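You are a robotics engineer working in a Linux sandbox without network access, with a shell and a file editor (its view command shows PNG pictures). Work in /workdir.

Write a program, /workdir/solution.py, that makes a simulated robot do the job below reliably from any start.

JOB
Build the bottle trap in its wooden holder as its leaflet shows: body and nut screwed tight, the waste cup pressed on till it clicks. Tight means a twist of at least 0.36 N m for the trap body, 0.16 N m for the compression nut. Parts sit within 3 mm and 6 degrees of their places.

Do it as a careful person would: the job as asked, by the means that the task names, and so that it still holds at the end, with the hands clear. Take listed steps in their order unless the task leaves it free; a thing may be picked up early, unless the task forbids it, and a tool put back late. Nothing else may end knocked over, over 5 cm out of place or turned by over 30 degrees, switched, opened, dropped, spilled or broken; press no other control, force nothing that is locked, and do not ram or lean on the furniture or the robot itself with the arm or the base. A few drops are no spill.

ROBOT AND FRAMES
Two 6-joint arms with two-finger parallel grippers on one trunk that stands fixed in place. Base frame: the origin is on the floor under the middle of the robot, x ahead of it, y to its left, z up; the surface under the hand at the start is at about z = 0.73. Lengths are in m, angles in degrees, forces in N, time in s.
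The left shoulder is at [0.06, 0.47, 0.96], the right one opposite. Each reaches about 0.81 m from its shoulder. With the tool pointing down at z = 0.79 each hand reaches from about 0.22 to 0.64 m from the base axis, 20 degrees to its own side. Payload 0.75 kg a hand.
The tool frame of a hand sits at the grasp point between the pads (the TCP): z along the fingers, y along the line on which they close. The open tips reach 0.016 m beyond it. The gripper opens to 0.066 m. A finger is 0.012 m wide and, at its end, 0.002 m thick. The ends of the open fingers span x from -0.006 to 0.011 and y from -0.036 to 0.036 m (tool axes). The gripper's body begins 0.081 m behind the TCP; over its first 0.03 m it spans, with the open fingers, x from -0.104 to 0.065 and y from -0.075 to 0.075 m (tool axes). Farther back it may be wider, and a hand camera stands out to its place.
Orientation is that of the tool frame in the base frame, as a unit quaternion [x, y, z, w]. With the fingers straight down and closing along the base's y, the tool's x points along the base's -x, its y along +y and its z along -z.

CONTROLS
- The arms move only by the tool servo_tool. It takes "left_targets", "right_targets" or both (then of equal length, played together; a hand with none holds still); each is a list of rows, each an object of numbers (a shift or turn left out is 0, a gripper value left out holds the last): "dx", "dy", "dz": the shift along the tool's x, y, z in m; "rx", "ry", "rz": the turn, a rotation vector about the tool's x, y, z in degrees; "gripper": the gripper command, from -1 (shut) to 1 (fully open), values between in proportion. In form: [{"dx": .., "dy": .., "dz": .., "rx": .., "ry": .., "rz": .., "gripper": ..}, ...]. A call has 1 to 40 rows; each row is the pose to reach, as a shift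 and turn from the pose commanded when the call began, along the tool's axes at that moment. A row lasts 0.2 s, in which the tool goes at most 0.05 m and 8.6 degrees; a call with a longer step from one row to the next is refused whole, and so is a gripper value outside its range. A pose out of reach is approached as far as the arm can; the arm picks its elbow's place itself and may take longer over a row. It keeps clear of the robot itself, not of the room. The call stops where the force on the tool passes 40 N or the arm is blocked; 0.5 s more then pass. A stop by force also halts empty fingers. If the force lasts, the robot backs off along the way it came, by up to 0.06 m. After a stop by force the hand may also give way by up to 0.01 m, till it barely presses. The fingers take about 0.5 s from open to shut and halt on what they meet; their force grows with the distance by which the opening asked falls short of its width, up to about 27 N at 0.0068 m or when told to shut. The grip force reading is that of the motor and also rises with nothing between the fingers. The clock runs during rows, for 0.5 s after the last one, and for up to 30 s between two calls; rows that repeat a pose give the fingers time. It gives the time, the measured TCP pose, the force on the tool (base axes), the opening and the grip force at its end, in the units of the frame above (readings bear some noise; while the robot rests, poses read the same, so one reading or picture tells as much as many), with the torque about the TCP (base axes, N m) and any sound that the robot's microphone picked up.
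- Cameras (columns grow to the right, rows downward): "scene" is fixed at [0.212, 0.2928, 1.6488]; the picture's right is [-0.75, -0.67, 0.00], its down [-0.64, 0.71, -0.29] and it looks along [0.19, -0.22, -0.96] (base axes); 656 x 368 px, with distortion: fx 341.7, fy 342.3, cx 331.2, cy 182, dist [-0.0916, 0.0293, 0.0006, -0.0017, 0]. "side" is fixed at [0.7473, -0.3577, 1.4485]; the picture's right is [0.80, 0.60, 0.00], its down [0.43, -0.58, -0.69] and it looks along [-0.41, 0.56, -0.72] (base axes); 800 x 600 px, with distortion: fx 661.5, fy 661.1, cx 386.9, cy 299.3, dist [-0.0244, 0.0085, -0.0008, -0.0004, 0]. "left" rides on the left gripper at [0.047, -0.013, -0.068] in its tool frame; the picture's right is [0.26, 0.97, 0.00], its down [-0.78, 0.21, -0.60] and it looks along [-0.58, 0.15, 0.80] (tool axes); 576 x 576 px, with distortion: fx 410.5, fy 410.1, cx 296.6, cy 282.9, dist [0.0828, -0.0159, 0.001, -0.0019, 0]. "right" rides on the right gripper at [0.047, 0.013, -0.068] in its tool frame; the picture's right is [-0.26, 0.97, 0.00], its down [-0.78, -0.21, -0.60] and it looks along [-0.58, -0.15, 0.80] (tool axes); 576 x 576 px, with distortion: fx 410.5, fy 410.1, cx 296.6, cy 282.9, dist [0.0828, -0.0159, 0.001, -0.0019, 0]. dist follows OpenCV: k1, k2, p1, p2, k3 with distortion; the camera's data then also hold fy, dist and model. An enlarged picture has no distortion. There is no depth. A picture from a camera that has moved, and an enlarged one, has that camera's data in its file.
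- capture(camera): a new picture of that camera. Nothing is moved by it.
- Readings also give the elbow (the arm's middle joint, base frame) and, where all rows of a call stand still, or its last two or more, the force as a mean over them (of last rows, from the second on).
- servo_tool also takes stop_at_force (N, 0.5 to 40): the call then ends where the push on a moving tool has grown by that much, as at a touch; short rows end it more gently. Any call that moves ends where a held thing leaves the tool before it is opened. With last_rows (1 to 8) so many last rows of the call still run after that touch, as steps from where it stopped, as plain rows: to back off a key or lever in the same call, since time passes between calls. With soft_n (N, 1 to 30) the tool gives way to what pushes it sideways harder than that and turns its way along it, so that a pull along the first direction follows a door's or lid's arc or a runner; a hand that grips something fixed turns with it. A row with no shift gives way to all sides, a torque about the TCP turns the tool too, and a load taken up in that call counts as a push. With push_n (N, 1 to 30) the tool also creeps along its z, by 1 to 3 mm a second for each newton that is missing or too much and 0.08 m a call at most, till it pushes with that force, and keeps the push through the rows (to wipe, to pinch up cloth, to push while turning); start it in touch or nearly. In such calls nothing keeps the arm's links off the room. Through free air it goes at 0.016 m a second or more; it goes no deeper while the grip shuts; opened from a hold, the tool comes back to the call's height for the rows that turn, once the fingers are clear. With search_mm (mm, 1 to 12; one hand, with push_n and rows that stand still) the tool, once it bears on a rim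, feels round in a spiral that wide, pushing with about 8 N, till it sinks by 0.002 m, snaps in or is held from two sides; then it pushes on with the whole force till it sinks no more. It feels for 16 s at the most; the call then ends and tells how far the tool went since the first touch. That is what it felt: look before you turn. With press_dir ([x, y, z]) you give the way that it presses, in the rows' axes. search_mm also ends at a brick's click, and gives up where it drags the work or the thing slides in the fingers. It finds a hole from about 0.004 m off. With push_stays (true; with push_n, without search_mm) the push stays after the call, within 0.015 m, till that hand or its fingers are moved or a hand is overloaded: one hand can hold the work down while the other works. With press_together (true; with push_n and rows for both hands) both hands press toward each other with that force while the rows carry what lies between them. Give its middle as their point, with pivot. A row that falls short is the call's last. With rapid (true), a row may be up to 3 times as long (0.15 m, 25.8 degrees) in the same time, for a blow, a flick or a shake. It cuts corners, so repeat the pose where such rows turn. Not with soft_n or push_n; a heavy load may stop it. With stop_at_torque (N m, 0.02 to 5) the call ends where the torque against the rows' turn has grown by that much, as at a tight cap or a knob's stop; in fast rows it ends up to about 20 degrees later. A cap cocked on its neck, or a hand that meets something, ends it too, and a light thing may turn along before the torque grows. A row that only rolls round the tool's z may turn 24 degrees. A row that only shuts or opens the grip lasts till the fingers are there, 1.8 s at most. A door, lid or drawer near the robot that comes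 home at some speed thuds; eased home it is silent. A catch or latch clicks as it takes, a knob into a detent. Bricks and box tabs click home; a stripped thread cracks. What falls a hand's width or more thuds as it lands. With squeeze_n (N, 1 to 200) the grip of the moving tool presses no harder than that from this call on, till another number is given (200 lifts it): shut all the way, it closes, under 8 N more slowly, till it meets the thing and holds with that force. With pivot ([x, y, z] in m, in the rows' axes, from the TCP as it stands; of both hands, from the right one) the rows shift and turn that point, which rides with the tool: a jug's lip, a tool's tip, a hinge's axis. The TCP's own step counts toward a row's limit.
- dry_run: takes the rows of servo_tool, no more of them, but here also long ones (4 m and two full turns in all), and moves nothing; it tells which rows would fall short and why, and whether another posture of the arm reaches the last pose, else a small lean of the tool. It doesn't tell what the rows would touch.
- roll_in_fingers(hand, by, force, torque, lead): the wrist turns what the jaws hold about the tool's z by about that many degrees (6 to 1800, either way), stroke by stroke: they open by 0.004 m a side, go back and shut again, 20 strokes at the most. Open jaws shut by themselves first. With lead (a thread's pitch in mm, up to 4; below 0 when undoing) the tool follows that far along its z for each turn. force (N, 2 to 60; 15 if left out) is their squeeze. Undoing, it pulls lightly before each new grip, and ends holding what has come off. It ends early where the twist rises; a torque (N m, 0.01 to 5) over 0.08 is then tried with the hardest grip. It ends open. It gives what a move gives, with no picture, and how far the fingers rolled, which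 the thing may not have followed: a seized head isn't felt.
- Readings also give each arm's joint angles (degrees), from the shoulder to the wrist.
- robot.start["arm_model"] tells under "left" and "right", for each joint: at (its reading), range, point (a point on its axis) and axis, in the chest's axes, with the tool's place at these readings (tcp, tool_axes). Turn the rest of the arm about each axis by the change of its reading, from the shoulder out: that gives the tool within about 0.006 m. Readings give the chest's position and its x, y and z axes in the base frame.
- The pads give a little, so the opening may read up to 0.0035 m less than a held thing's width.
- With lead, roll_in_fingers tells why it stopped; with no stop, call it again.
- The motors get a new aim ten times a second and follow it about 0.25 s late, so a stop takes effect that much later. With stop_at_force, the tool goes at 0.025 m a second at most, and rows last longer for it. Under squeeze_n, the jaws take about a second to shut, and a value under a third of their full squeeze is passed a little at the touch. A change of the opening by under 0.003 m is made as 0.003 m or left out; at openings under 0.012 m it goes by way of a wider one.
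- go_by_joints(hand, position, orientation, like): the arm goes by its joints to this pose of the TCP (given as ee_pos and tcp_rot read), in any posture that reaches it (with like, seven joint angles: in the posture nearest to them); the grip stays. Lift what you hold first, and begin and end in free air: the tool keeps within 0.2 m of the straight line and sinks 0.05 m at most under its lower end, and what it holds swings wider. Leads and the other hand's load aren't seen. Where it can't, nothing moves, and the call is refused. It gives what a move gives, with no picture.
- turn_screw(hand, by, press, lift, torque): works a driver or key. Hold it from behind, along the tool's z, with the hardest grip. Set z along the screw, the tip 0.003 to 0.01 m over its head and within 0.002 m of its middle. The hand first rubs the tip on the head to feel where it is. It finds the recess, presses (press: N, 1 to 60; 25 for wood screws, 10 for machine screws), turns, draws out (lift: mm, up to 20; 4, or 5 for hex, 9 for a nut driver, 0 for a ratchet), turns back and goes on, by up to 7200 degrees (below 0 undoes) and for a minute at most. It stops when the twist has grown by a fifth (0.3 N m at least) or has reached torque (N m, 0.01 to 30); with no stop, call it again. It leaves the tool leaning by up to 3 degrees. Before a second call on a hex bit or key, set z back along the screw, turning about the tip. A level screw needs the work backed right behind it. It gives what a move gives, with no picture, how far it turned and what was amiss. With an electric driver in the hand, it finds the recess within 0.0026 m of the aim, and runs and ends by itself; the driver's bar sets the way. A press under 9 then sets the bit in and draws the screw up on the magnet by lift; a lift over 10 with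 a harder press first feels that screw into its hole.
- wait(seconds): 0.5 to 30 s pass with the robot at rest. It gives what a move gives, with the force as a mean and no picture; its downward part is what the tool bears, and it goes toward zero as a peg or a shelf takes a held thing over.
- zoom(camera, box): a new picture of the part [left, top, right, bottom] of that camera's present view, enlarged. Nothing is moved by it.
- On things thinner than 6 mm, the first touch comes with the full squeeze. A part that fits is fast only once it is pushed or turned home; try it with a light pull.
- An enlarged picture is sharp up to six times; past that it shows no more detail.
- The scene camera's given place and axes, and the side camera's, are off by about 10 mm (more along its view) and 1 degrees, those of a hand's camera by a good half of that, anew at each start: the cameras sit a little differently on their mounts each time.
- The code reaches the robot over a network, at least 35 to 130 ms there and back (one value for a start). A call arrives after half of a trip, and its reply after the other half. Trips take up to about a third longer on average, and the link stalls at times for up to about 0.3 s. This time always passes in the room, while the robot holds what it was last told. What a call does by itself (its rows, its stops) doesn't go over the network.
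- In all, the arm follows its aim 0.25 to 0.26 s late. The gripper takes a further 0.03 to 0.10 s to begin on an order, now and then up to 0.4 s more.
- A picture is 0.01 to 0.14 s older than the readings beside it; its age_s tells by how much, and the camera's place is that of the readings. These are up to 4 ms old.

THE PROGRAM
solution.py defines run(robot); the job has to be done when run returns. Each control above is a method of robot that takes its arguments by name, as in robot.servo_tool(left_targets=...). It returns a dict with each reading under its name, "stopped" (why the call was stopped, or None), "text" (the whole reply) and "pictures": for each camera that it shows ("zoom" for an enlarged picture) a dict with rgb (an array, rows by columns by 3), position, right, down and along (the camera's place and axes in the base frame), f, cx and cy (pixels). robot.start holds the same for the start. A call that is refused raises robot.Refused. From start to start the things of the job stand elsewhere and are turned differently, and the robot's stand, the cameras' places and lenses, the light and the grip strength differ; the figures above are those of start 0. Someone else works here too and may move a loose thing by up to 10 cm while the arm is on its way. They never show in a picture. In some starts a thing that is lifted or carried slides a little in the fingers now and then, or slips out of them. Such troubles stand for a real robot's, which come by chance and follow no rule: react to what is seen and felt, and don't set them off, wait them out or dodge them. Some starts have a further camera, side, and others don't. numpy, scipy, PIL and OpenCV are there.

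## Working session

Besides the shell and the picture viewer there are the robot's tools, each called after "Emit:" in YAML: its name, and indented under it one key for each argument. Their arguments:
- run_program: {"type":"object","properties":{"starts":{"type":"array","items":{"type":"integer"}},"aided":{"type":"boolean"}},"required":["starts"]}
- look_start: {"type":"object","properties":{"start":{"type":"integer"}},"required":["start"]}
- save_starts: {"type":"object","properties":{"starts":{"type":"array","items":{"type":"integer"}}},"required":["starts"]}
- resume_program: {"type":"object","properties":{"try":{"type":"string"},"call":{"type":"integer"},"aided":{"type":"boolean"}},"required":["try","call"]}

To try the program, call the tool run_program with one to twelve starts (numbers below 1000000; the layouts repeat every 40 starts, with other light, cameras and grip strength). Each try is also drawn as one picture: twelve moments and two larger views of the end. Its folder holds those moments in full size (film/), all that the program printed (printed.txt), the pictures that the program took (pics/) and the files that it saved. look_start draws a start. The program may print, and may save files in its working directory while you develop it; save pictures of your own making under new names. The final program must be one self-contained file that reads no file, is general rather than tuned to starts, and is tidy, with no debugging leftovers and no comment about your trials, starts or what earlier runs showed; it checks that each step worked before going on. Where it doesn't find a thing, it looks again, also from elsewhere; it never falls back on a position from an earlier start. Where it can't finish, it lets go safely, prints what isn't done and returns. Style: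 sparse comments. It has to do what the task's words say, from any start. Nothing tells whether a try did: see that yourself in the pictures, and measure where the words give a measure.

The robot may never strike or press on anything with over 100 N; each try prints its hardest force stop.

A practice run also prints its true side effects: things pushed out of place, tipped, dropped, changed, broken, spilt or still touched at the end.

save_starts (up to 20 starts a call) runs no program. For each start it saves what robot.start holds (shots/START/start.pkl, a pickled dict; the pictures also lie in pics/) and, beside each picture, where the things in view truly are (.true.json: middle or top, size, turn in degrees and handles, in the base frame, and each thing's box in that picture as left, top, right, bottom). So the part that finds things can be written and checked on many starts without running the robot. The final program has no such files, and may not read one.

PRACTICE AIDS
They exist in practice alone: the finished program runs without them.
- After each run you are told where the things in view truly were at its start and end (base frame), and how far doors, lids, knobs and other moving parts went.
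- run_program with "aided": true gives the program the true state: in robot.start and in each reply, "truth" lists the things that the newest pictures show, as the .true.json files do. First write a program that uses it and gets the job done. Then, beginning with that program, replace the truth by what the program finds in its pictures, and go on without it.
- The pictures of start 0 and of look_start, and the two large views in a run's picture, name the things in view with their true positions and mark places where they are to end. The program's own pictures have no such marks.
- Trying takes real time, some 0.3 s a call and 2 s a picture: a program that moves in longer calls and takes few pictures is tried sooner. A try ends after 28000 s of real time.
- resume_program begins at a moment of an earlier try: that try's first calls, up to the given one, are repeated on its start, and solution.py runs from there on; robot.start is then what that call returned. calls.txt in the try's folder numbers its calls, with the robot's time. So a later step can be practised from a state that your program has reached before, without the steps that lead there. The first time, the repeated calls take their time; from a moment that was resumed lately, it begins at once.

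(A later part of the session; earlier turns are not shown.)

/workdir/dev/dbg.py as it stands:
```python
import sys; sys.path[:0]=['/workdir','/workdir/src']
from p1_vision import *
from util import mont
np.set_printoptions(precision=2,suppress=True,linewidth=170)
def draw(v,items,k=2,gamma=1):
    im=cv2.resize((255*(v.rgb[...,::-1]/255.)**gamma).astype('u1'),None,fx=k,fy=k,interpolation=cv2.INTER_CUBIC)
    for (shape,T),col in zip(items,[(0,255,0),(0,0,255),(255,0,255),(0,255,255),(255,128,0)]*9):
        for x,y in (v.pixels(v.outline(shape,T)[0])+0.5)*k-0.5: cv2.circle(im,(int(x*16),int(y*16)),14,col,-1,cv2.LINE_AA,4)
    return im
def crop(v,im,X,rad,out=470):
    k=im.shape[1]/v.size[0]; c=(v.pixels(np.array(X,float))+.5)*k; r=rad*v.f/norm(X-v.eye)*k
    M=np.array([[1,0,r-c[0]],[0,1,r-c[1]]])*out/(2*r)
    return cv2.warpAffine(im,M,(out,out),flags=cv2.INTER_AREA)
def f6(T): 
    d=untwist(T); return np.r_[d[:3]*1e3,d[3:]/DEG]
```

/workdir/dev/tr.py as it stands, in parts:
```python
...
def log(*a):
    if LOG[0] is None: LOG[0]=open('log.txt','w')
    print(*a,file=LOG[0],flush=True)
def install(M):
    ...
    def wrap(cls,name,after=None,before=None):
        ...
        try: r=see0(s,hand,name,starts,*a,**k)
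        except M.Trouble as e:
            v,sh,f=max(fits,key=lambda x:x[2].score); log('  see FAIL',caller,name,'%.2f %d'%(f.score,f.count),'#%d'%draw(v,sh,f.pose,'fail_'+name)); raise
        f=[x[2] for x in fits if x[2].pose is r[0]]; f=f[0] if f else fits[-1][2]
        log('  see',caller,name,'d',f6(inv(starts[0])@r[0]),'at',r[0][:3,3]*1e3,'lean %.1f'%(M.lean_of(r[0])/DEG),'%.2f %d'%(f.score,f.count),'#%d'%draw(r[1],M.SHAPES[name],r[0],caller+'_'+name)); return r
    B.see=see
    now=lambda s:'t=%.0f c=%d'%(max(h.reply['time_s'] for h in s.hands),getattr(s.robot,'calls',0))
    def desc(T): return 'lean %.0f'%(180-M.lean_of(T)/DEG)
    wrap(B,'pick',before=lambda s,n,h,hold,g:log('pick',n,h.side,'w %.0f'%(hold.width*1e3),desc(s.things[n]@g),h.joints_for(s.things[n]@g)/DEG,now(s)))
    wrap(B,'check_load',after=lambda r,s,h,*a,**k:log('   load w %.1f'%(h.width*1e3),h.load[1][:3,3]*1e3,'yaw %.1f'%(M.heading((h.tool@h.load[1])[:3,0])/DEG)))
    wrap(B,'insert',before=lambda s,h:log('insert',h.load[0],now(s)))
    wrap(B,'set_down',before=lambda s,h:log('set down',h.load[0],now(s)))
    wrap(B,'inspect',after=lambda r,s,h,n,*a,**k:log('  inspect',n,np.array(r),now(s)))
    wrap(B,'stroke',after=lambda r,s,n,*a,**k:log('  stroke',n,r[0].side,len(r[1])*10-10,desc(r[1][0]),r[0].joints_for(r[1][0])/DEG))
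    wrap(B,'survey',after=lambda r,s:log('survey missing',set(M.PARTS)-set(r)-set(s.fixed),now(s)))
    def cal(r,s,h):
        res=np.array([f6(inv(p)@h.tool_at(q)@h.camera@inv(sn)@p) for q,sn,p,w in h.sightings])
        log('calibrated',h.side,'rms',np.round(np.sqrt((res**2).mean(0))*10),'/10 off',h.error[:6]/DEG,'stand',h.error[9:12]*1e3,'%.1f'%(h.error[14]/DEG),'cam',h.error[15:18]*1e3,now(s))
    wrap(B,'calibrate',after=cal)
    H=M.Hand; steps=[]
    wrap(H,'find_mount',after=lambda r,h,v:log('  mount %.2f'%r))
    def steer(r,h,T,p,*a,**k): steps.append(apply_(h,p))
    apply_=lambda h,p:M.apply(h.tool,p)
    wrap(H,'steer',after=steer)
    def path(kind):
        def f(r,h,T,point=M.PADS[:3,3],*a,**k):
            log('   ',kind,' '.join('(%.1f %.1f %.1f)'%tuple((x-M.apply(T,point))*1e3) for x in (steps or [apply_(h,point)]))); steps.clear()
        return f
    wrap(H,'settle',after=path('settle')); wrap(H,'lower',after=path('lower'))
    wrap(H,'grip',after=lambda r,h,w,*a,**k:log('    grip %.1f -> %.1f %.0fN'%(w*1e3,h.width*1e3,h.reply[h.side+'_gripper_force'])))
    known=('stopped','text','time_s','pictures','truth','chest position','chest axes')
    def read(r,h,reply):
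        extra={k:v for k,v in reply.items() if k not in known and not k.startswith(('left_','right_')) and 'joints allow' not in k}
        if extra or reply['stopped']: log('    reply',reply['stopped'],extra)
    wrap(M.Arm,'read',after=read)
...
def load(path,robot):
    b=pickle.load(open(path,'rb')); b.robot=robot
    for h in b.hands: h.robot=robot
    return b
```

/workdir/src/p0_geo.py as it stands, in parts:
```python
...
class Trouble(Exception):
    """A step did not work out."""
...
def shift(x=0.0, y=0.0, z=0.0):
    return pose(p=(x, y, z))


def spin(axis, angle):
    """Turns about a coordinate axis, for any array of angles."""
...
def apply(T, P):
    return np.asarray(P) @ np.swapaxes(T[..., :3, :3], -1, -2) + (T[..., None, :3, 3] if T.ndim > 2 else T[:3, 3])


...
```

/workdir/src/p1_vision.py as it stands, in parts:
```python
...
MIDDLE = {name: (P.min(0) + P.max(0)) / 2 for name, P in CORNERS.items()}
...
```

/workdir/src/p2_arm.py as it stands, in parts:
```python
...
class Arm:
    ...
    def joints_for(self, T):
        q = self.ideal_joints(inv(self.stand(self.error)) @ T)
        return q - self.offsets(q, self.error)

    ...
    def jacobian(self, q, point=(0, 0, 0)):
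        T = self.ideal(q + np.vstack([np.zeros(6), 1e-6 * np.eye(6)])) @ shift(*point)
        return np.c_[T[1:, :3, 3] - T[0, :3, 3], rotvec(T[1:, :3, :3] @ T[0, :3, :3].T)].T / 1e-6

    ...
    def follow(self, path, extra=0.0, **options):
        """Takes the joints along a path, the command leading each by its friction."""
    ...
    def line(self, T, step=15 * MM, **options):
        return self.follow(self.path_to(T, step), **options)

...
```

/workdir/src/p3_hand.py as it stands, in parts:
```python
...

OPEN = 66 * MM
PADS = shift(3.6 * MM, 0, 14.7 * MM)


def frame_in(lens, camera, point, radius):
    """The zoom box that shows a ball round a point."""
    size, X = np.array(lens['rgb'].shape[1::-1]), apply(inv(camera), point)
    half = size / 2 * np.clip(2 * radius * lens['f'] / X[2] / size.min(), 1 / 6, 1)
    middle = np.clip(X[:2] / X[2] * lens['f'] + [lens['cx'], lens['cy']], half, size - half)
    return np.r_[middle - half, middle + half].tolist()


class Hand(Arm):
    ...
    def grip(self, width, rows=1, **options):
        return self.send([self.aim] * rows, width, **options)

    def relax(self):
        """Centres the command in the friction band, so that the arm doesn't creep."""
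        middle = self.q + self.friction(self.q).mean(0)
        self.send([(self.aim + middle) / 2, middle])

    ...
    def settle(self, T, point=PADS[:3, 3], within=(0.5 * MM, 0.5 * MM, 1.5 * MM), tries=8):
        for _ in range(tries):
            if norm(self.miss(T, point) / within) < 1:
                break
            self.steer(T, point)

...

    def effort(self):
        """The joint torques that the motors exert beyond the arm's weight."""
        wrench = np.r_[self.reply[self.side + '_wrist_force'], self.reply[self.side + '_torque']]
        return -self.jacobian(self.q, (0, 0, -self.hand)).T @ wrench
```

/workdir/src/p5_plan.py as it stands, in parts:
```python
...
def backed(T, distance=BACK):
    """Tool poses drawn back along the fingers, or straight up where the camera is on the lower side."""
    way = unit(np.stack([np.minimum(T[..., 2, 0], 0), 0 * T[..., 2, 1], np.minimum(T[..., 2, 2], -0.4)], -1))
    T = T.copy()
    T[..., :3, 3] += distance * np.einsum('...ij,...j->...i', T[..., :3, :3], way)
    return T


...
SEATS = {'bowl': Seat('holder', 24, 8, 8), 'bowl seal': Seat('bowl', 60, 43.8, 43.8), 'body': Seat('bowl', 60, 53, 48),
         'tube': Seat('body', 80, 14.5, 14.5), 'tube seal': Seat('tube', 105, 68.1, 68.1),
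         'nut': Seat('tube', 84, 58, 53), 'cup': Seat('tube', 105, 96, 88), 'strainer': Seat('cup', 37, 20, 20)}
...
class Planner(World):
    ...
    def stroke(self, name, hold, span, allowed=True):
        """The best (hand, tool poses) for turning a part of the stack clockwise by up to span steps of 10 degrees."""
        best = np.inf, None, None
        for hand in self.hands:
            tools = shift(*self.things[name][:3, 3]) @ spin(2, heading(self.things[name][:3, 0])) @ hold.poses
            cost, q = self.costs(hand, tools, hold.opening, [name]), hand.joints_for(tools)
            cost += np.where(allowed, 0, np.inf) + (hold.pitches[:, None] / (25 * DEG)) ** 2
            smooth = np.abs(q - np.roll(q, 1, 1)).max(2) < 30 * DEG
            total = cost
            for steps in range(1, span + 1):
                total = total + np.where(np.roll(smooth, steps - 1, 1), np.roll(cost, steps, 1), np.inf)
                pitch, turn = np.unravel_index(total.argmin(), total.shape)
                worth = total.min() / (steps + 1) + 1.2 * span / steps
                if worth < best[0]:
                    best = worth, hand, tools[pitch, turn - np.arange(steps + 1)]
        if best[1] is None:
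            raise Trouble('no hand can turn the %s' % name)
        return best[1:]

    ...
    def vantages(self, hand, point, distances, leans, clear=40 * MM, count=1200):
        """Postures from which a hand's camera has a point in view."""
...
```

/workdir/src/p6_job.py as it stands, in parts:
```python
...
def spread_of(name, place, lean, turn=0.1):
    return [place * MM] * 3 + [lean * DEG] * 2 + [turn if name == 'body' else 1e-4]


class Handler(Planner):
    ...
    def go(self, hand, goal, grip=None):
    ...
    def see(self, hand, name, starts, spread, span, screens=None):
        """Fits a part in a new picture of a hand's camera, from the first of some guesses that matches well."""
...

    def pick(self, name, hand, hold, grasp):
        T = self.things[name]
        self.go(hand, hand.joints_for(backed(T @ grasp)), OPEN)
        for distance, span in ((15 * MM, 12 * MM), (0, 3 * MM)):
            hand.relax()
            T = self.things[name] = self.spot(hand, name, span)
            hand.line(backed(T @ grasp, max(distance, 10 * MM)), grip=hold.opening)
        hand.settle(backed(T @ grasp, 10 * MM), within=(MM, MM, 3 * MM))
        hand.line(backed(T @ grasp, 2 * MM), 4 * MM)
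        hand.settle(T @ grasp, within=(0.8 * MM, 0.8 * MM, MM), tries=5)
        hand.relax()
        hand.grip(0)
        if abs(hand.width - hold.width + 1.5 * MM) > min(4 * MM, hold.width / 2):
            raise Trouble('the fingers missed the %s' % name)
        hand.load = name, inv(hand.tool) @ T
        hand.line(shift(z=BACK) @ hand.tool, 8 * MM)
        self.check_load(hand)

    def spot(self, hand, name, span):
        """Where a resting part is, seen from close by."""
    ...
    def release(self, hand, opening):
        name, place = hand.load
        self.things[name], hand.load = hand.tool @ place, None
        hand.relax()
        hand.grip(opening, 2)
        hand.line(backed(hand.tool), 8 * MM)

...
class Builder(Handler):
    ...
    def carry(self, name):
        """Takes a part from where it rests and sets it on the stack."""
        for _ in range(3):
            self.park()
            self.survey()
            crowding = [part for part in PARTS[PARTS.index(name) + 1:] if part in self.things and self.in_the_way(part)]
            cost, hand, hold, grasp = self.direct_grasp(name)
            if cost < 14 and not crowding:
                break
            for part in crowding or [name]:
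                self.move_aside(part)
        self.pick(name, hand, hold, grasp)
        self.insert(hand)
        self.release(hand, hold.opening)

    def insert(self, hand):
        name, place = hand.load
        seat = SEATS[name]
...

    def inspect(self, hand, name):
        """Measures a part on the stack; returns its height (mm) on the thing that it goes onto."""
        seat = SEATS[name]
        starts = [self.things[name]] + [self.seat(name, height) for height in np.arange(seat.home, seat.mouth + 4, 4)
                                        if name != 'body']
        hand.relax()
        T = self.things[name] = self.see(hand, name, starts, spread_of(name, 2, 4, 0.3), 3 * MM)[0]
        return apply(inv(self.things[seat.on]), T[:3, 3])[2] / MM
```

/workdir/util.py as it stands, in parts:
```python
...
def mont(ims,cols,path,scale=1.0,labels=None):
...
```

View /workdir/start0/pics/000_side.png

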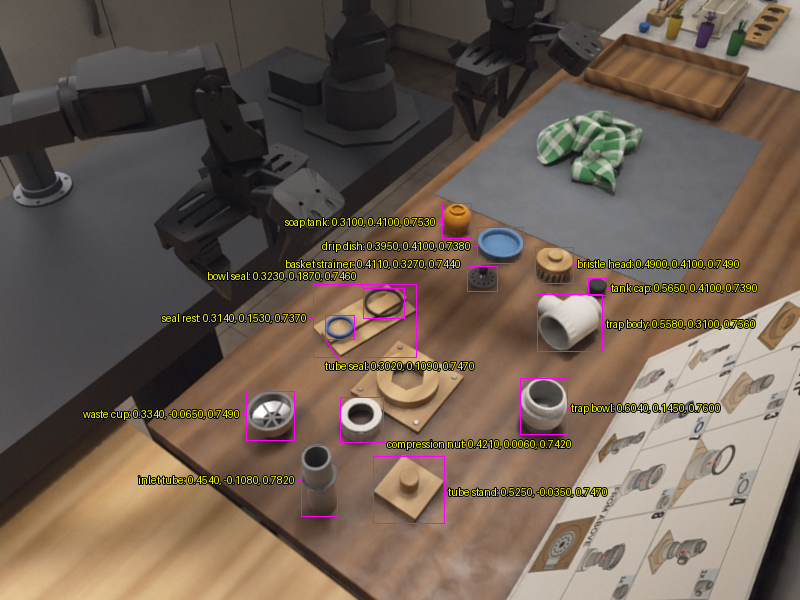

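```bash
cd /workdir; ls pics | head; cat rect.py | head -40; cat dev/ex.py; ls dev; for r in 024 025 026 027 028 029 030 031 032; do echo "== $r"; wc -l runs/${r}_start0/calls.txt; head -c 300 runs/${r}_start0/printed.txt; done
```

```text
import cv2, numpy as np
for i in range(1,11):
    im=cv2.imread(f'runs/001_start0/pics/{i:03d}_zoom.png'); print(i,im.shape)
ims=[cv2.imread(f'runs/001_start0/pics/{i:03d}_zoom.png') for i in (1,2,3,4)]
h=max(i.shape[0] for i in ims); w=max(i.shape[1] for i in ims)
o=np.zeros((2*h,2*w,3),np.uint8)
for k,im in enumerate(ims): o[(k//2)*h:(k//2)*h+im.shape[0],(k%2)*w:(k%2)*w+im.shape[1]]=im
cv2.imwrite('v/a.png',o)
import sys,time,pickle; sys.path[:0]=['/workdir/dev','/workdir/src','/workdir']
from base import Log
from p3_hand import *
from dbg import draw,crop,f6,mont
NAMES={'trap bowl':'bowl','bowl seal':'bowl seal','trap body':'body','inlet tube':'tube','tube seal':'tube seal','compression nut':'nut','waste cup':'cup','basket strainer':'strainer'}
CNT=[0]
def snap(v,items,tag):
    CNT[0]+=1; cv2.imwrite('d%02d_%s.jpg'%(CNT[0],tag.replace(' ','_')),draw(v,items,1.5))
def calib(A,H):
    to=heading(H[:3,3]-A.shoulder); views=[]; qs=[]
    for k,(az,lean,roll,h,back) in enumerate([(0,10,0,.16,.06),(0,25,-50,.14,.08),(30,15,60,.16,.06),(0,0,120,.2,-.0),(-40,20,-110,.18,.0),(40,35,0,.15,.11),(-30,20,30,.22,.05)]):
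        R=pointing(to+az*DEG,lean*DEG,roll*DEG); cam=R@A.camera
        # picture centre a bit short of the holder
        d=unit(cam[:3,2]+.35*R[:3,2]); eye=H[:3,3]+.016*UP-d*(h+.06)/-d[2]
        T=shift(*eye-cam[:3,3])@R
        q=A.joints_for(T)
        for _ in range(20):
            if q[2]>A.bend+.3: break
            T=shift(*-.01*unit((T[:3,3]-A.shoulder)*[1,1,0]))@T; q=A.joints_for(T)
        A.travel(q); A.relax()
        v=A.look(); views.append(v); qs.append(A.q.copy())
        t=time.time()
        f=search(v,SHAPES['holder'],H,[.01]*3+[.04]*3,.04 if k==0 else .012)
        f=fit([v],SHAPES['holder'],f.pose,[.01]*3+[.04]*3)
        print(k,q/DEG,(A.q-q)/DEG,T[:3,3]*1e3,f6(inv(H)@f.pose),'%.2f %d'%(f.score,f.count),'%.2fs'%(time.time()-t)); snap(v,[(SHAPES['holder'],f.pose)],'cal')
        A.sight(A.q.copy(),v,f,H); A.SPREAD=Arm.SPREAD.copy(); A.SPREAD[15:18]=4*MM; A.calibrate()
    m=A.mount.copy(); print('mount',A.find_mount(views),f6(A.mount@inv(m)),'from holder',m[:3,:3]@A.error[15:18]*1e3)
    A.SPREAD=Arm.SPREAD; A.error[15:18]=0; A.calibrate(); print(A.error/A.SPREAD)
    for q,seen,place,w in A.sightings: print('  res',f6(inv(place)@A.tool_at(q)@A.camera@inv(seen)@place))
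def save(obj): pickle.dump(obj,open('/workdir/v/state.pkl','wb'))
def state(A): return {k:v for k,v in A.__dict__.items() if k not in('robot','reply','lens')}
class W: pass
def ck(name,w):
    rs=[A.robot for A in w.hands]
    for A in w.hands: A.robot=None
    pickle.dump(w,open('/workdir/v/ck_%s.pkl'%name,'wb'))
    for A,r in zip(w.hands,rs): A.robot=r
def load(name,robot):
    w=pickle.load(open('/workdir/v/ck_%s.pkl'%name,'rb'))
    for A in w.hands: A.robot=robot; A.trim=getattr(A,'trim',np.zeros(6))
    return w
def tru(A,name):
    r=A.robot.capture(camera='side')
    for t in r.get('truth',[]):
        if NAMES.get(t['name'])==name: print('   TRUE',name,t['centre'],t['size'],t['yaw'],t['tilt'],t['foot_top_z'])
def side(A,X,tag,rad=.07,cam='side'):
    p=A.robot.capture(camera=cam)['pictures'][cam]
    z=A.robot.zoom(camera=cam,box=frame_in(p,View(p).given,np.array(X),rad))['pictures']['zoom']
    CNT[0]+=1; cv2.imwrite('d%02d_%s.jpg'%(CNT[0],tag),z['rgb'][...,::-1])
def grasp_pose(T,height,az,pitch): return T@shift(z=height)@spin(2,az)@spin(1,np.pi-pitch)@inv(PADS)
def mid(name,T):
    P=np.vstack([s.corners() for s in SHAPES[name]]); lo,hi=P.min(0),P.max(0)
    return apply(T,(lo+hi)/2),norm(hi-lo)/2
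def see(A,name,T,spread,span,screens=(),tag='see',level=False):
    c,r=mid(name,T); v=A.look(c,r+span,screens)
    f=search(v,SHAPES[name],T,spread,span,level); f=fit([v],SHAPES[name],f.pose,spread,(4,3))
    print(tag,name,'d',f6(inv(T)@f.pose),'at',f.pose[:3,3]*1e3,'lean %.1f'%(lean_of(f.pose)/DEG),'%.2f %d'%(f.score,f.count)); snap(v,[(SHAPES[name],f.pose)],tag+name)
    return f.pose
def err(A,T): return f6(A.tool@shift()@inv(T)@shift(*T[:3,3]))[:3]-T[:3,3]*1e3, rotvec(A.tool[:3,:3]@T[:3,:3].T)/DEG
def pick(A,name,T,height,az,pitch,width=0,yaw=False,lift=.1,G=None,**opt):
    sp=[.005,.005,.001,.003,.003,.2 if yaw else 1e-4] if G is None else [.005]*3+[.05]*3
    g=(lambda T:grasp_pose(T,height,az-heading(T[:3,0]),pitch)) if G is None else G
    for h in (.12,):
        A.travel(A.joints_for(shift(z=h)@g(T)),grip=OPEN)
    A.line(shift(z=.06)@g(T)); T=see(A,name,T,sp,.01,level=True)
    A.line(shift(z=.025)@g(T)); A.relax(); T=see(A,name,T,sp,.003,level=True)
    A.settle(shift(z=.025)@g(T)); A.line(g(T),8*MM); A.settle(g(T),.8*MM,2); print('at grasp',*err(A,g(T)))
    A.grip(width,**opt); print('gripped %.1f mm %.1f N'%(A.width*1e3,A.reply[A.side+'_gripper_force']),*err(A,g(T)))
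    I=inv(A.tool)@T; 
    A.line(shift(z=lift)@A.tool); A.relax()
    return inv(A.tool)@see(A,name,A.tool@I,[.002]*3+[.05,.05,.05 if yaw or G else 1e-4],.003,tag='held')
def rep(A,I,S,tag):
    d=f6(inv(S)@A.tool@I); r=A.reply
    print(tag,d,'F',np.array(r[A.side+'_wrist_force']),'lead',(A.aim-A.q-A.friction(A.q).mean(0))/DEG,'w %.1f'%(A.width*1e3),r['stopped'] or '',r.get('sound',''),[l for l in r['text'].split('\n') if 'sound' in l or 'heard' in l]); return d
def approach(A,name,T,g,sp=[.005,.005,.001,.003,.003,1e-4],screens=()):
    A.travel(A.joints_for(shift(z=.13)@g(T)),grip=OPEN)
    A.line(shift(z=.05)@g(T)); T=see(A,name,T,sp,.01,screens,level=True)
    A.line(shift(z=.018)@g(T)); A.relax(); T=see(A,name,T,sp,.003,screens,level=True)
    A.settle(shift(z=.018)@g(T)); A.line(g(T),8*MM); A.settle(g(T),.8*MM,2); A.relax(); print('at grasp',*err(A,g(T)))
    return T
def gr(A,wd,**o):
    A.grip(wd,**o); print('grip %.1f -> %.1f mm %.1f N'%(wd*1e3,A.width*1e3,A.reply[A.side+'_gripper_force']))
def oval(A,name,T,screens=(),tag='oval'):
    """fit with squash along the closing axis"""
    c,r=mid(name,T); v=A.look(c,r+.004,screens); out=[]
    y=A.tool[:3,1]; T=T@spin(2,heading(T[:3,:3].T@y)-np.pi/2)
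    class Ov:
        def __init__(s,b,ky,kx): s.b=b; s.k=np.array([kx,ky,1.])
        def edges(s,e,st):
            P,D=s.b.edges(e,st); u=unit(P*[1,1,0]); return P+u*(s.k-1)*[1,1,0],D
        def blocks(s,P,e):
            u=unit(P*[1,1,0]); return s.b.blocks(P-u*(s.k-1)*[1,1,0],e)
    for sq in np.arange(0,8.1,.5):
      for gx in (0,1):
        sh=[Ov(SHAPES[name][0],1-sq/2*MM,1+gx*sq/2*MM)]
        f=fit([v],sh,T,[.002]*3+[.05,.05,1e-4],(16,8,4,3)); out.append((f.score,sq,gx,f,sh))
    sc,sq,gx,f,sh=max(out,key=lambda o:o[0])
    print(tag,'w %.1f'%(A.width*1e3),'squash',sq,gx,'%.2f'%sc,f6(inv(T)@f.pose),f.pose[:3,3]*1e3); snap(v,[(sh,f.pose)],tag)
    return f.pose
def wall(T,r,z,az,pitch,sd=1): return T@spin(2,az-heading(T[:3,0]))@shift(y=sd*r,z=z)@spin(1,np.pi-pitch)@shift(-3.6*MM,0,-16.3*MM)
def tz(A,p):
    """torque about the vertical through p, from joint efforts"""
    e=A.effort(); J=A.jacobian(A.q,apply(inv(A.tool),p)); return np.linalg.solve(J.T,e)
def txt(A):
    known=('time_s','left','right','chest')
    return [l for l in A.reply['text'].split('\n') if not l.startswith(known)]
__pycache__
base.py
bundle.py
dbg.py
dims.py
ex.py
mos.py
tr.py
vis0.py
== 024
150 runs/024_start0/calls.txt
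[   1.44   56.12   62.15   35.93   73.73 -118.84]
see body d [ 1.17  0.09 -0.61  0.73 -0.46  1.38] at [554.19 266.18 758.41] lean 90.6 0.63 531
see body d [-0.41 -0.18 -0.14 -0.03  0.09 -0.19] at [554.57 265.93 758.32] lean 90.6 0.64 554
axis [ 0.27  0.96 -0.01] [-0.94  0.26 -0.2 ]
at grasp [ 0.22  == 025
257 runs/025_start0/calls.txt
see body d [ 0.48 -2.23  1.99 -0.84  0.29 -0.1 ] at [432.88  87.63 792.07] lean 0.4 0.55 564
[0.43 0.09 0.79]
grip 0.0 -> 39.8 mm 27.1 N
   36 [-0.17 -0.8  -0.36] [-0.28 -0.06  0.44] F [ 13.3 -12.7   0.2] Tz -0.15 eff5 -0.08 []
   12 [-0.6  -0.84 -0.4 ] [-0.33 -0.06  0.29] F [ 5.8 -5.1 -1.9] Tz -0.1== 026
219 runs/026_start0/calls.txt
grip 0.0 -> 40.6 mm 27.3 N
[-0.05  0.07 -0.55] [-0.27 -0.2   0.29] -0.07510414041742738
grip 54.0 -> 53.4 mm 0.1 N
grip 0.0 -> 39.8 mm 26.7 N
[ 0.01  1.02 -1.37] [-0.01  0.1   0.29] -0.03282139048067527
grip 54.0 -> 53.4 mm 0.1 N
grip 0.0 -> 40.2 mm 27.5 N
[-0.27 -0.01 -1.39] [-0.24 -0.26  0.14] -0.== 027
243 runs/027_start0/calls.txt
grip 66.0 -> 65.5 mm 0.0 N
see body d [ 0.11  0.07  0.2  -0.22  0.67 -0.42] at [432.11  87.08 786.4 ] lean 0.7 0.56 545
grip 0.0 -> 56.9 mm 27.0 N
   TRUE body [0.442, 0.081, 0.826] [0.081, 0.058, 0.08] -51.0 0 [0.786, 0.866]
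-55 [-0.04 -0.71 -0.1 ] [-0.09 -0.08  0.15] eff5 -0.07 -0.12 [] 0.0569 yaw== 028
218 runs/028_start0/calls.txt
grip 0.0 -> 40.6 mm 27.1 N
   TRUE body [0.437, 0.116, 0.832] [0.081, 0.058, 0.08] 124.0 12 [0.783, 0.881]
   TRUE bowl [0.437, 0.094, 0.772] [0.058, 0.058, 0.06] -89.0 12 [0.734, 0.81]
[-3.61 -4.24 -0.26] [-0.2  -0.26 -0.48] -0.012993903973546841 []
   TRUE body [0.444, 0.115, 0.833] [0.081, 0.058,== 029
223 runs/029_start0/calls.txt
grip 66.0 -> 65.5 mm 0.0 N
see body d [ 0.06 -0.03  0.14 -0.27  0.69 -0.49] at [432.06  86.97 786.34] lean 0.7 0.56 545
grip 0.0 -> 56.9 mm 27.1 N
-55 -0.051712215787699675
-58 -0.06949545441382048
-61 -0.09026796436770232
-64 -0.19303139123668206
-67 -0.23035174615708598
-70 -0.3306346859375693
-73== 030
279 runs/030_start0/calls.txt
[46.01 13.57 94.87 -1.59 36.57  0.8 ]
held tube d [ 0.09  0.02 -0.04  0.01 -0.06  0.  ] at [430.98  87.8  873.41] lean 0.3 0.72 303
see body d [ 0.8  -0.35  0.49  0.01  0.01 -0.01] at [432.51  86.54 786.61] lean 0.6 0.98 9
see holder d [0. 0. 0. 0. 0. 0.] at [432.  87. 730.] lean 0.0 0.00 0
above [-== 031
308 runs/031_start0/calls.txt
tip in ring [17.03 -5.01  1.77]
[ 44.76  41.3   51.47  -0.82  85.77 -43.4 ]
held tube seal d [ 0.08  0.05 -0.14 -0.16 -0.7  -0.  ] at [432.37  87.72 914.73] lean 0.6 0.88 265
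see tube d [-0.18 -0.5  -1.59  0.43  0.37 -0.  ] at [433.26  85.6  800.49] lean 0.1 0.69 176
above [-0.12  0.7   1.92  0.27  == 032
341 runs/032_start0/calls.txt
see tube seal d [ 0.1   0.97  0.65  1.66 -8.7   0.03] at [433.55  86.52 896.13] lean 8.9 0.85 335
see tube d [-0.14  0.65  0.89 -0.12 -0.09  0.  ] at [433.01  86.21 801.37] lean 0.1 0.74 239
0.0359
-4 [-0.44 -0.19  0.42] [-0.1  -0.05 -0.09] [3.8, -2.1, 6.1]
   TRUE tube seal [0.436, 0.089, 0.872] [0
```

```bash
cd /workdir; tail -30 runs/037_start1/calls.txt | cut -c1-200; python - <<'E'
import json,glob
d=json.load(open(glob.glob('shots/0/pics/*scene.true.json')[0]))
print(json.dumps(d)[:3000])
E
```

```text
216 370.7 s servo_tool
217 372.0 s servo_tool
218 373.4 s servo_tool
219 374.7 s servo_tool
220 376.1 s servo_tool
221 377.0 s servo_tool
222 378.5 s servo_tool
223 380.8 s servo_tool
224 381.8 s servo_tool
225 381.8 s zoom
226 389.6 s servo_tool
227 390.6 s servo_tool
228 390.6 s zoom
229 393.4 s servo_tool
230 394.4 s servo_tool
231 395.7 s servo_tool
232 396.7 s servo_tool
233 398.0 s servo_tool
234 399.0 s servo_tool
235 400.3 s servo_tool
236 401.7 s servo_tool
237 403.0 s servo_tool
238 404.4 s servo_tool
239 405.3 s servo_tool
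240 406.7 s servo_tool
241 407.6 s servo_tool
242 408.7 s servo_tool
243 411.1 s servo_tool
244 412.2 s servo_tool
245 412.3 s zoom
{"time_s": 0.0, "things": [{"name": "trap bowl", "centre": [0.604, 0.145, 0.76], "size": [0.058, 0.058, 0.06], "yaw": -52.0, "tilt": 0, "foot_top_z": [0.73, 0.79], "box": [253, 136, 275, 159]}, {"name": "bowl seal", "centre": [0.323, 0.187, 0.746], "size": [0.059, 0.059, 0.004], "yaw": -105.0, "tilt": 0, "foot_top_z": [0.744, 0.748], "box": [317, 215, 340, 237]}, {"name": "inlet tube", "centre": [0.454, -0.108, 0.782], "size": [0.04, 0.04, 0.105], "yaw": 43.0, "tilt": 0, "foot_top_z": [0.73, 0.835], "box": [356, 101, 371, 129]}, {"name": "tube seal", "centre": [0.302, 0.109, 0.747], "size": [0.041, 0.041, 0.006], "yaw": -105.0, "tilt": 0, "foot_top_z": [0.744, 0.75], "box": [346, 202, 361, 218]}, {"name": "basket strainer", "centre": [0.411, 0.327, 0.744], "size": [0.047, 0.047, 0.029], "yaw": 158.0, "tilt": 0, "foot_top_z": [0.73, 0.759], "box": [265, 235, 278, 252]}, {"name": "trap body", "centre": [0.558, 0.31, 0.756], "size": [0.081, 0.058, 0.08], "yaw": 165.0, "tilt": 90, "foot_top_z": [0.72, 0.793], "box": [236, 181, 247, 209]}, {"name": "compression nut", "centre": [0.421, 0.006, 0.742], "size": [0.054, 0.054, 0.024], "yaw": 73.0, "tilt": 0, "foot_top_z": [0.73, 0.754], "box": [336, 146, 355, 166]}, {"name": "waste cup", "centre": [0.334, -0.065, 0.749], "size": [0.06, 0.06, 0.039], "yaw": 102.0, "tilt": 0, "foot_top_z": [0.73, 0.769], "box": [376, 145, 397, 166]}, {"name": "soap tank", "centre": [0.31, 0.41, 0.753], "size": [0.047, 0.047, 0.046], "yaw": -90.0, "tilt": 0, "foot_top_z": [0.73, 0.776], "box": [264, 284, 283, 304]}, {"name": "drip dish", "centre": [0.395, 0.41, 0.738], "size": [0.074, 0.074, 0.016], "yaw": -90.0, "tilt":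 0, "foot_top_z": [0.73, 0.746], "box": [254, 260, 266, 281]}, {"name": "bristle head", "centre": [0.49, 0.41, 0.749], "size": [0.056, 0.056, 0.039], "yaw": -90.0, "tilt": 0, "foot_top_z": [0.73, 0.769]}, {"name": "tube stand", "centre": [0.525, -0.035, 0.747], "size": [0.06, 0.06, 0.034], "yaw": -90.0, "tilt": 0, "foot_top_z": [0.73, 0.764], "box": [314, 112, 343, 139]}, {"name": "tank cap", "centre": [0.565, 0.41, 0.739], "size": [0.027, 0.027, 0.018], "yaw": -90.0, "tilt": 0, "foot_top_z": [0.73, 0.748]}, {"name": "seal rest", "centre": [0.314, 0.153, 0.737], "size": [0.07, 0.14, 0.014], "yaw": -15.0, "tilt": 0, "foot_top_z": [0.73, 0.744], "box": [311, 196, 368, 245]}]}
```

```bash
cd /workdir; ls runs/001_start0/pics runs/002_start0/pics runs/003_start0/pics| head -80; for r in 026 027 029 032; do echo "=== $r"; cat runs/${r}_start0/solution.py; done
```

```text
runs/001_start0/pics:
000_left.json
000_left.png
000_right.json
000_right.png
000_scene.json
000_scene.png
000_side.json
000_side.png
001_zoom.json
001_zoom.png
002_zoom.json
002_zoom.png
003_zoom.json
003_zoom.png
004_zoom.json
004_zoom.png
005_zoom.json
005_zoom.png
006_zoom.json
006_zoom.png
007_zoom.json
007_zoom.png
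008_zoom.json
008_zoom.png
009_zoom.json
009_zoom.png
010_zoom.json
010_zoom.png

runs/003_start0/pics:
000_left.json
000_left.png
000_right.json
000_right.png
000_scene.json
000_scene.png
000_side.json
000_side.png
004_left.json
004_left.png
010_left.json
010_left.png
014_left.json
014_left.png
016_left.json
016_left.png
019_zoom.json
019_zoom.png
=== 026
import sys; sys.path[:0]=['/workdir/dev','/workdir/src']
from ex import *
def run(robot):
    w=load('d',robot); A=w.hands[0]; H=w.H; T=w.T
    A.line(shift(z=.04)@A.tool)
    to=heading(H[:3,3]-A.shoulder)
    C=shift(*H[:2,3],T[2,3]+.0015); g=lambda a:grasp_pose(C,.072,to+a,0)@shift(x=.002)
    A.travel(A.joints_for(shift(z=.04)@g(140*DEG)))
    for k in range(3):
        A.settle(g(140*DEG),1*MM); A.relax(); gr(A,0)
        A.follow(A.joints_for(np.array([shift(z=-.001-(140-a)/360*.002)@g(a*DEG) for a in range(133,-141,-7)])))
        print(*err(A,g(-140*DEG)),A.effort()[5])
        A.relax(); gr(A,.054); C=shift(z=-.00155)@C
        A.follow(A.joints_for(np.array([g(a*DEG) for a in range(-133,141,7)])))
    A.settle(g(140*DEG),1*MM); A.relax(); gr(A,0); tru(A,'body'); w.C=C; w.to=to
    ck('e',w); print('ck')
    for a in range(134,-60,-6):
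        A.follow(A.joints_for(np.array([shift(z=-.001)@g(a*DEG)])))
        print(140-a,*err(A,g(a*DEG)),'eff5 %.2f'%A.effort()[5],txt(A),A.width)
        if a%30==20: tru(A,'body')
=== 027
import sys; sys.path[:0]=['/workdir/dev','/workdir/src']
from ex import *
def run(robot):
    w=load('e',robot); A=w.hands[0]; H=w.H; C=w.C; to=w.to
    A.relax(); gr(A,OPEN); A.line(shift(z=.02)@A.tool)
    C=shift(*H[:2,3],.7862); g=lambda a:grasp_pose(C,.048,a*DEG,0)
    A.travel(A.joints_for(shift(z=.045)@g(2)))
    T=see(A,'body',C@spin(2,2*DEG),[.002]*3+[.02,.02,.05],.003); C=shift(*apply(T,[0,0,.048])-[0,0,.048])
    A.settle(shift(z=.02)@g(2)); A.settle(g(2),1*MM); A.relax(); gr(A,0)
    A.follow(A.joints_for(np.array([g(a) for a in range(-4,-53,-6)])))
    T=T@spin(2,-54*DEG); tru(A,'body'); w.T=T; w.C=C; ck('f',w)
    for a in range(-55,-100,-3):
        A.follow(A.joints_for(np.array([shift(z=-.001)@g(a)]))); e1=A.effort()[5]
        v=A.look(); f=fit([v],SHAPES['body'],T,[.002]*3+[.02,.02,.1]); T=f.pose; A.rest(1)
        print(a,*err(A,g(a)),'eff5 %.2f %.2f'%(e1,A.effort()[5]),txt(A),A.width,'yaw %.1f lean %.1f'%(heading(T[:3,0])/DEG,lean_of(T)/DEG))
        if a%4==0: tru(A,'body'); tru(A,'bowl')
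    snap(v,[(SHAPES['body'],T)],'x')
=== 029
import sys; sys.path[:0]=['/workdir/dev','/workdir/src']
from ex import *
def run(robot):
    w=load('e',robot); A=w.hands[0]; H=w.H; C=w.C; to=w.to
    A.relax(); gr(A,OPEN); A.line(shift(z=.02)@A.tool)
    C=shift(*H[:2,3],.7862); g=lambda a:grasp_pose(C,.048,a*DEG,0)
    A.travel(A.joints_for(shift(z=.045)@g(2)))
    T=see(A,'body',C@spin(2,2*DEG),[.002]*3+[.02,.02,.05],.003); C=shift(*apply(T,[0,0,.048])-[0,0,.048])
    A.settle(shift(z=.02)@g(2)); A.settle(g(2),1*MM); A.relax(); gr(A,0)
    A.follow(A.joints_for(np.array([g(a) for a in range(-4,-53,-6)])))
    for a in range(-55,-100,-3):
        A.follow(A.joints_for(np.array([shift(z=-.001)@g(a)]))); e1=A.effort()[5]
        print(a,e1)
        if e1<-.62: break
    A.relax(); gr(A,OPEN); A.line(shift(z=.06)@A.tool); tru(A,'body')
    w.T=see(A,'body',C@spin(2,-73*DEG),[.002]*3+[.02,.02,.05],.003)
    # tube
    T=shift(.451,-.111,.73); az=heading(T[:3,3]-A.shoulder); pitch=35*DEG
    g=lambda T:grasp_pose(T,.094,az-heading(T[:3,0]),pitch)
    print(A.joints_for(g(T))/DEG,A.bend/DEG)
    A.line(shift(z=.06)@A.tool)
    A.travel(A.joints_for(shift(z=.15)@g(T)))
    sp=[.005,.005,.001,.003,.003,1e-4]
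    A.line(shift(z=.05)@g(T)); T=see(A,'tube',T,sp,.012,level=True)
    A.line(shift(z=.025)@g(T)); A.relax(); T=see(A,'tube',T,sp,.003,level=True)
    A.settle(shift(z=.025)@g(T)); A.line(g(T),8*MM); A.settle(g(T),.8*MM,2); A.relax(); print('at grasp',*err(A,g(T)))
    gr(A,0); I=inv(A.tool)@T
    A.line(shift(z=.16)@A.tool); A.relax()
    w.I=I=inv(A.tool)@see(A,'tube',A.tool@I,[.002]*3+[.05,.05,1e-4],.003,tag='held')
    ck('h',w)
=== 032
import sys; sys.path[:0]=['/workdir/dev','/workdir/src']
from ex import *
def run(robot):
    w=load('j',robot); A=w.hands[0]; H=w.H; B=w.T; Tu=w.Tu
    to=heading(H[:3,3]-A.shoulder)
    C=shift(*apply(Tu,[0,0,.105])); g=lambda z,a=0:grasp_pose(C,z+.0016,to+a,0)
    A.line(g(.02),grip=.0355); A.relax()
    R=see(A,'tube seal',shift(z=-.01)@C,[.003]*3+[.1,.1,1e-4],.005,[(SHAPES['tube'],Tu)])
    Tu=see(A,'tube',Tu,[.002]*3+[.01,.01,1e-4],.003,[(SHAPES['tube seal'],R),(SHAPES['body'],B)]);C=shift(*apply(Tu,[0,0,.105]))
    A.settle(g(.004)); print(A.width)
    for z in (-4,-10,-16,-22,-28,-31):
        A.line(g(z*MM),3*MM); print(z,*err(A,g(z*MM)),A.reply['left_wrist_force']); tru(A,'tube seal')
    side(A,C[:3,3]-.02*UP,'in',.04); A.relax(); gr(A,.045); A.line(g(.02))
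    R=see(A,'tube seal',shift(z=-.037)@C,[.003]*3+[.1,.1,1e-4],.005,[(SHAPES['tube'],Tu)]); tru(A,'tube'); tru(A,'tube seal')
    A.line(g(.06))
    # nut
    T=shift(.418,.003,.73); az=heading(T[:3,3]-A.shoulder)
    g=lambda T:grasp_pose(T,.012,az-heading(T[:3,0]),15*DEG)
    A.line(shift(z=.22)@g(T),grip=OPEN); A.line(shift(-.02,-.03,.22)@g(T))
    sp=[.005,.005,.001,.003,.003,1e-4]
    ck('k',w)ls: cannot access 'runs/002_start0/pics': No such file or directory
```

```bash
cd /workdir; python - <<'E'
import cv2,numpy as np
from util import mont
ims=[cv2.imread(f'runs/001_start0/pics/{i:03d}_zoom.png') for i in range(1,11)]
ims=[cv2.resize(i,None,fx=350/i.shape[1],fy=350/i.shape[1],interpolation=cv2.INTER_AREA) for i in ims]
mont(ims,4,'v/a.png',labels=[str(i) for i in range(1,11)])
E
```

```text
(no output)
```

View /workdir/v/a.png

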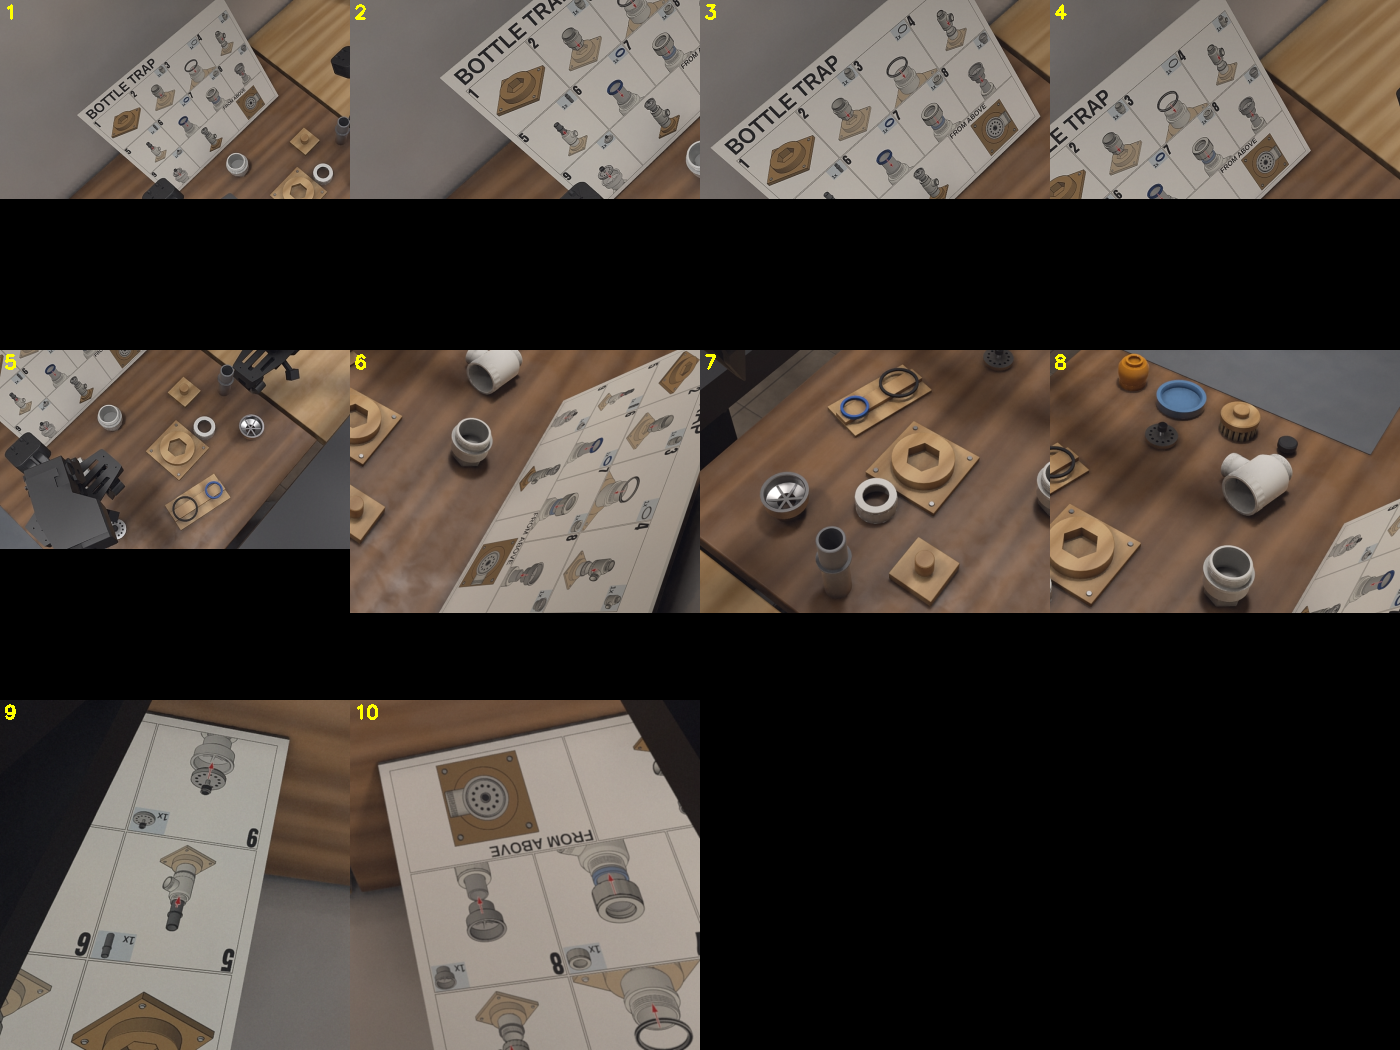

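```bash
cd /workdir; python - <<'E'
import re
s=open('dev/tr.py').read()
s=s.replace("known=('stopped',","known=('arm_model','stopped',")
s=s.replace("    H=M.Hand; steps=[]","""    wrap(B,'take',before=lambda s,n,h,hold,g:log('take',n,h.side,'w %.0f'%(hold.width*1e3),desc(s.things[n]@g),h.joints_for(s.things[n]@g)/DEG,now(s)))
    H=M.Hand; steps=[]""")
s=s.replace("    wrap(B,'pick',before=lambda s,n,h,hold,g:log('pick',n,h.side,'w %.0f'%(hold.width*1e3),desc(s.things[n]@g),h.joints_for(s.things[n]@g)/DEG,now(s)))\n","")
s=s.replace("    wrap(H,'grip',","""    tw=[]
    def twist(r,h): tw.append('%.2f'%r)
    wrap(H,'twist',after=twist)
    def wind(r,h,*a,**k): log('    wind',np.array(r[0]/DEG),'torques',' '.join(tw),'w %.1f'%(h.width*1e3),'F',np.array(h.reply[h.side+'_wrist_force'])); tw.clear()
    wrap(H,'wind',after=wind)
    wrap(H,'grip',""")
s+='''
NAMES={'trap bowl':'bowl','trap body':'body','inlet tube':'tube','compression nut':'nut','waste cup':'cup','basket strainer':'strainer'}
def truth(b,*names):
    r=b.robot.capture(camera='scene')
    for t in r.get('truth',[]):
        if NAMES.get(t['name'],t['name']) in names: log('   TRUE',t['name'],t['centre'],'yaw',t['yaw'],'tilt',t['tilt'],t['foot_top_z'])
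'''
open('dev/tr.py','w').write(s)

s=open('src/p3_hand.py').read()
s=s[:s.index("    def effort(self)")]+'''    def twist(self):
        """The clockwise torque of the last joint."""
        wrench = np.r_[self.reply[self.side + '_wrist_force'], self.reply[self.side + '_torque']]
        return self.jacobian(self.q)[:, 5] @ wrench

    def wind(self, T, centre, angle, step, torque):
        """Turns a gripped screw part from a pose, step by step, till it resists. Returns the angle and if it did."""
        for gone in np.arange(step, angle + DEG, step):
            angles = np.linspace(gone - step, gone, int(step / (6 * DEG)) + 2)[1:]
            self.follow(self.joints_for(screwed(T, centre, angles)))
            if self.twist() > torque:
                return gone, True
        return gone, False
'''
s=s.replace('''def frame_in(''','''def screwed(T, centre, angles):
    """A pose after clockwise turns down the thread about an upright axis."""
    poses = shift(*centre) @ spin(2, -angles) @ shift(*-centre) @ T
    poses[..., 2, 3] -= LEAD * angles / (2 * np.pi)
    return poses


def frame_in(''').replace("OPEN = 66 * MM\n","OPEN = 66 * MM\nLEAD = 2 * MM\n")
open('src/p3_hand.py','w').write(s)

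s=open('src/p5_plan.py').read()
s=s.replace('''"""The best (hand, tool poses) for turning a part of the stack clockwise by up to span steps of 10 degrees."""
        best = np.inf, None, None''','''"""The best (hand, grasp, angle) for turning a part of the stack clockwise by up to span steps of 10 degrees."""
        best = np.inf, None, None, None''')
s=s.replace("best = worth, hand, tools[pitch, turn - np.arange(steps + 1)]","best = worth, hand, hold.poses[pitch, turn], steps * 10 * DEG")
open('src/p5_plan.py','w').write(s)

s=open('src/p6_job.py').read()
s=s.replace('''    def pick(self, name, hand, hold, grasp):
        T = self.things[name]
''','''    def take(self, name, hand, hold, grasp):
        """Closes the fingers on a part where it rests."""
        T = self.things[name]
''')
s=s.replace('''            raise Trouble('the fingers missed the %s' % name)
        hand.load = name, inv(hand.tool) @ T
''','''            raise Trouble('the fingers missed the %s' % name)

    def pick(self, name, hand, hold, grasp):
        self.take(name, hand, hold, grasp)
        hand.load = name, inv(hand.tool) @ self.things[name]
''')
s=s[:s.index("    def inspect(")]+'''    def watch(self, hand, point):
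        """Brings a hand's camera to a place close by from which it sees a point."""
        choice = self.vantages(hand, point, (0.13, 0.17), (0, 40 * DEG), 20 * MM)
        if not len(choice):
            raise Trouble('the %s camera cannot get a view' % hand.side)
        self.go(hand, choice[norm((choice - hand.q) * [2, 2, 2, 1, 1, 0.5], axis=1).argmin()], OPEN)
        hand.relax()

    def inspect(self, hand, name):
        """Measures a part on the stack; returns its height (mm) on the thing that it goes onto."""
        seat = SEATS[name]
        starts = [self.things[name]] + [self.seat(name, height) for height in np.arange(seat.home, seat.mouth + 4, 4)
                                        if name != 'body']
        self.watch(hand, apply(starts[0], MIDDLE[name]))
        T, view = self.see(hand, name, starts, spread_of(name, 2, 4, 0.3), 3 * MM)
        self.things[name] = T
        if name in ('bowl seal', 'tube seal', 'nut', 'strainer'):
            self.things[seat.on] = self.see(hand, seat.on, [self.things[seat.on]], spread_of(seat.on, 1, 1), 2 * MM)[0]
        return apply(inv(self.things[seat.on]), T[:3, 3])[2] / MM

    def screw(self, name, torque, most):
        """Turns a part, stroke by stroke, till it resists."""
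        hold = TURNING[name]
        hand, grasp, angle = self.stroke(name, hold, 27)
        self.take(name, hand, hold, grasp)
        T, centre = self.things[name] @ grasp, self.things[name][:3, 3]
        for _ in range(int(most / angle) + 1):
            gone, tight = hand.wind(shift(z=-0.5 * MM) @ T, centre, angle, 20 * DEG, torque)
            self.things[name] = screwed(self.things[name], centre, gone)
            hand.relax()
            hand.grip(hold.opening)
            if tight:
                break
            T = shift(z=-LEAD * gone / (2 * np.pi)) @ T
            hand.follow(hand.joints_for(screwed(T, centre, np.arange(gone, 0, -7 * DEG))))
            hand.settle(T, within=(0.8 * MM, 0.8 * MM, 2 * MM), tries=5)
            hand.relax()
            hand.grip(0)
        hand.line(backed(hand.tool), 8 * MM)
        return hand

    def tighten_body(self):
        across = np.abs(BARREL.poses[..., 0, 1]) < 0.4
        hand, grasp, angle = self.stroke('body', BARREL, 4, True)
'''
s=s.replace('''        self.release(hand, hold.opening)

''','''        self.release(hand, hold.opening)
        return hand

''')
open('src/p6_job.py','w').write(s)
E
grep -n "allowed" src/*.py; sed -n 240,246p runs/037_start1/calls.txt
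```

```text
src/p5_plan.py:207:    def stroke(self, name, hold, span, allowed=True):
src/p5_plan.py:213:            cost += np.where(allowed, 0, np.inf) + (hold.pitches[:, None] / (25 * DEG)) ** 2
240 406.7 s servo_tool
241 407.6 s servo_tool
242 408.7 s servo_tool
243 411.1 s servo_tool
244 412.2 s servo_tool
245 412.3 s zoom
```

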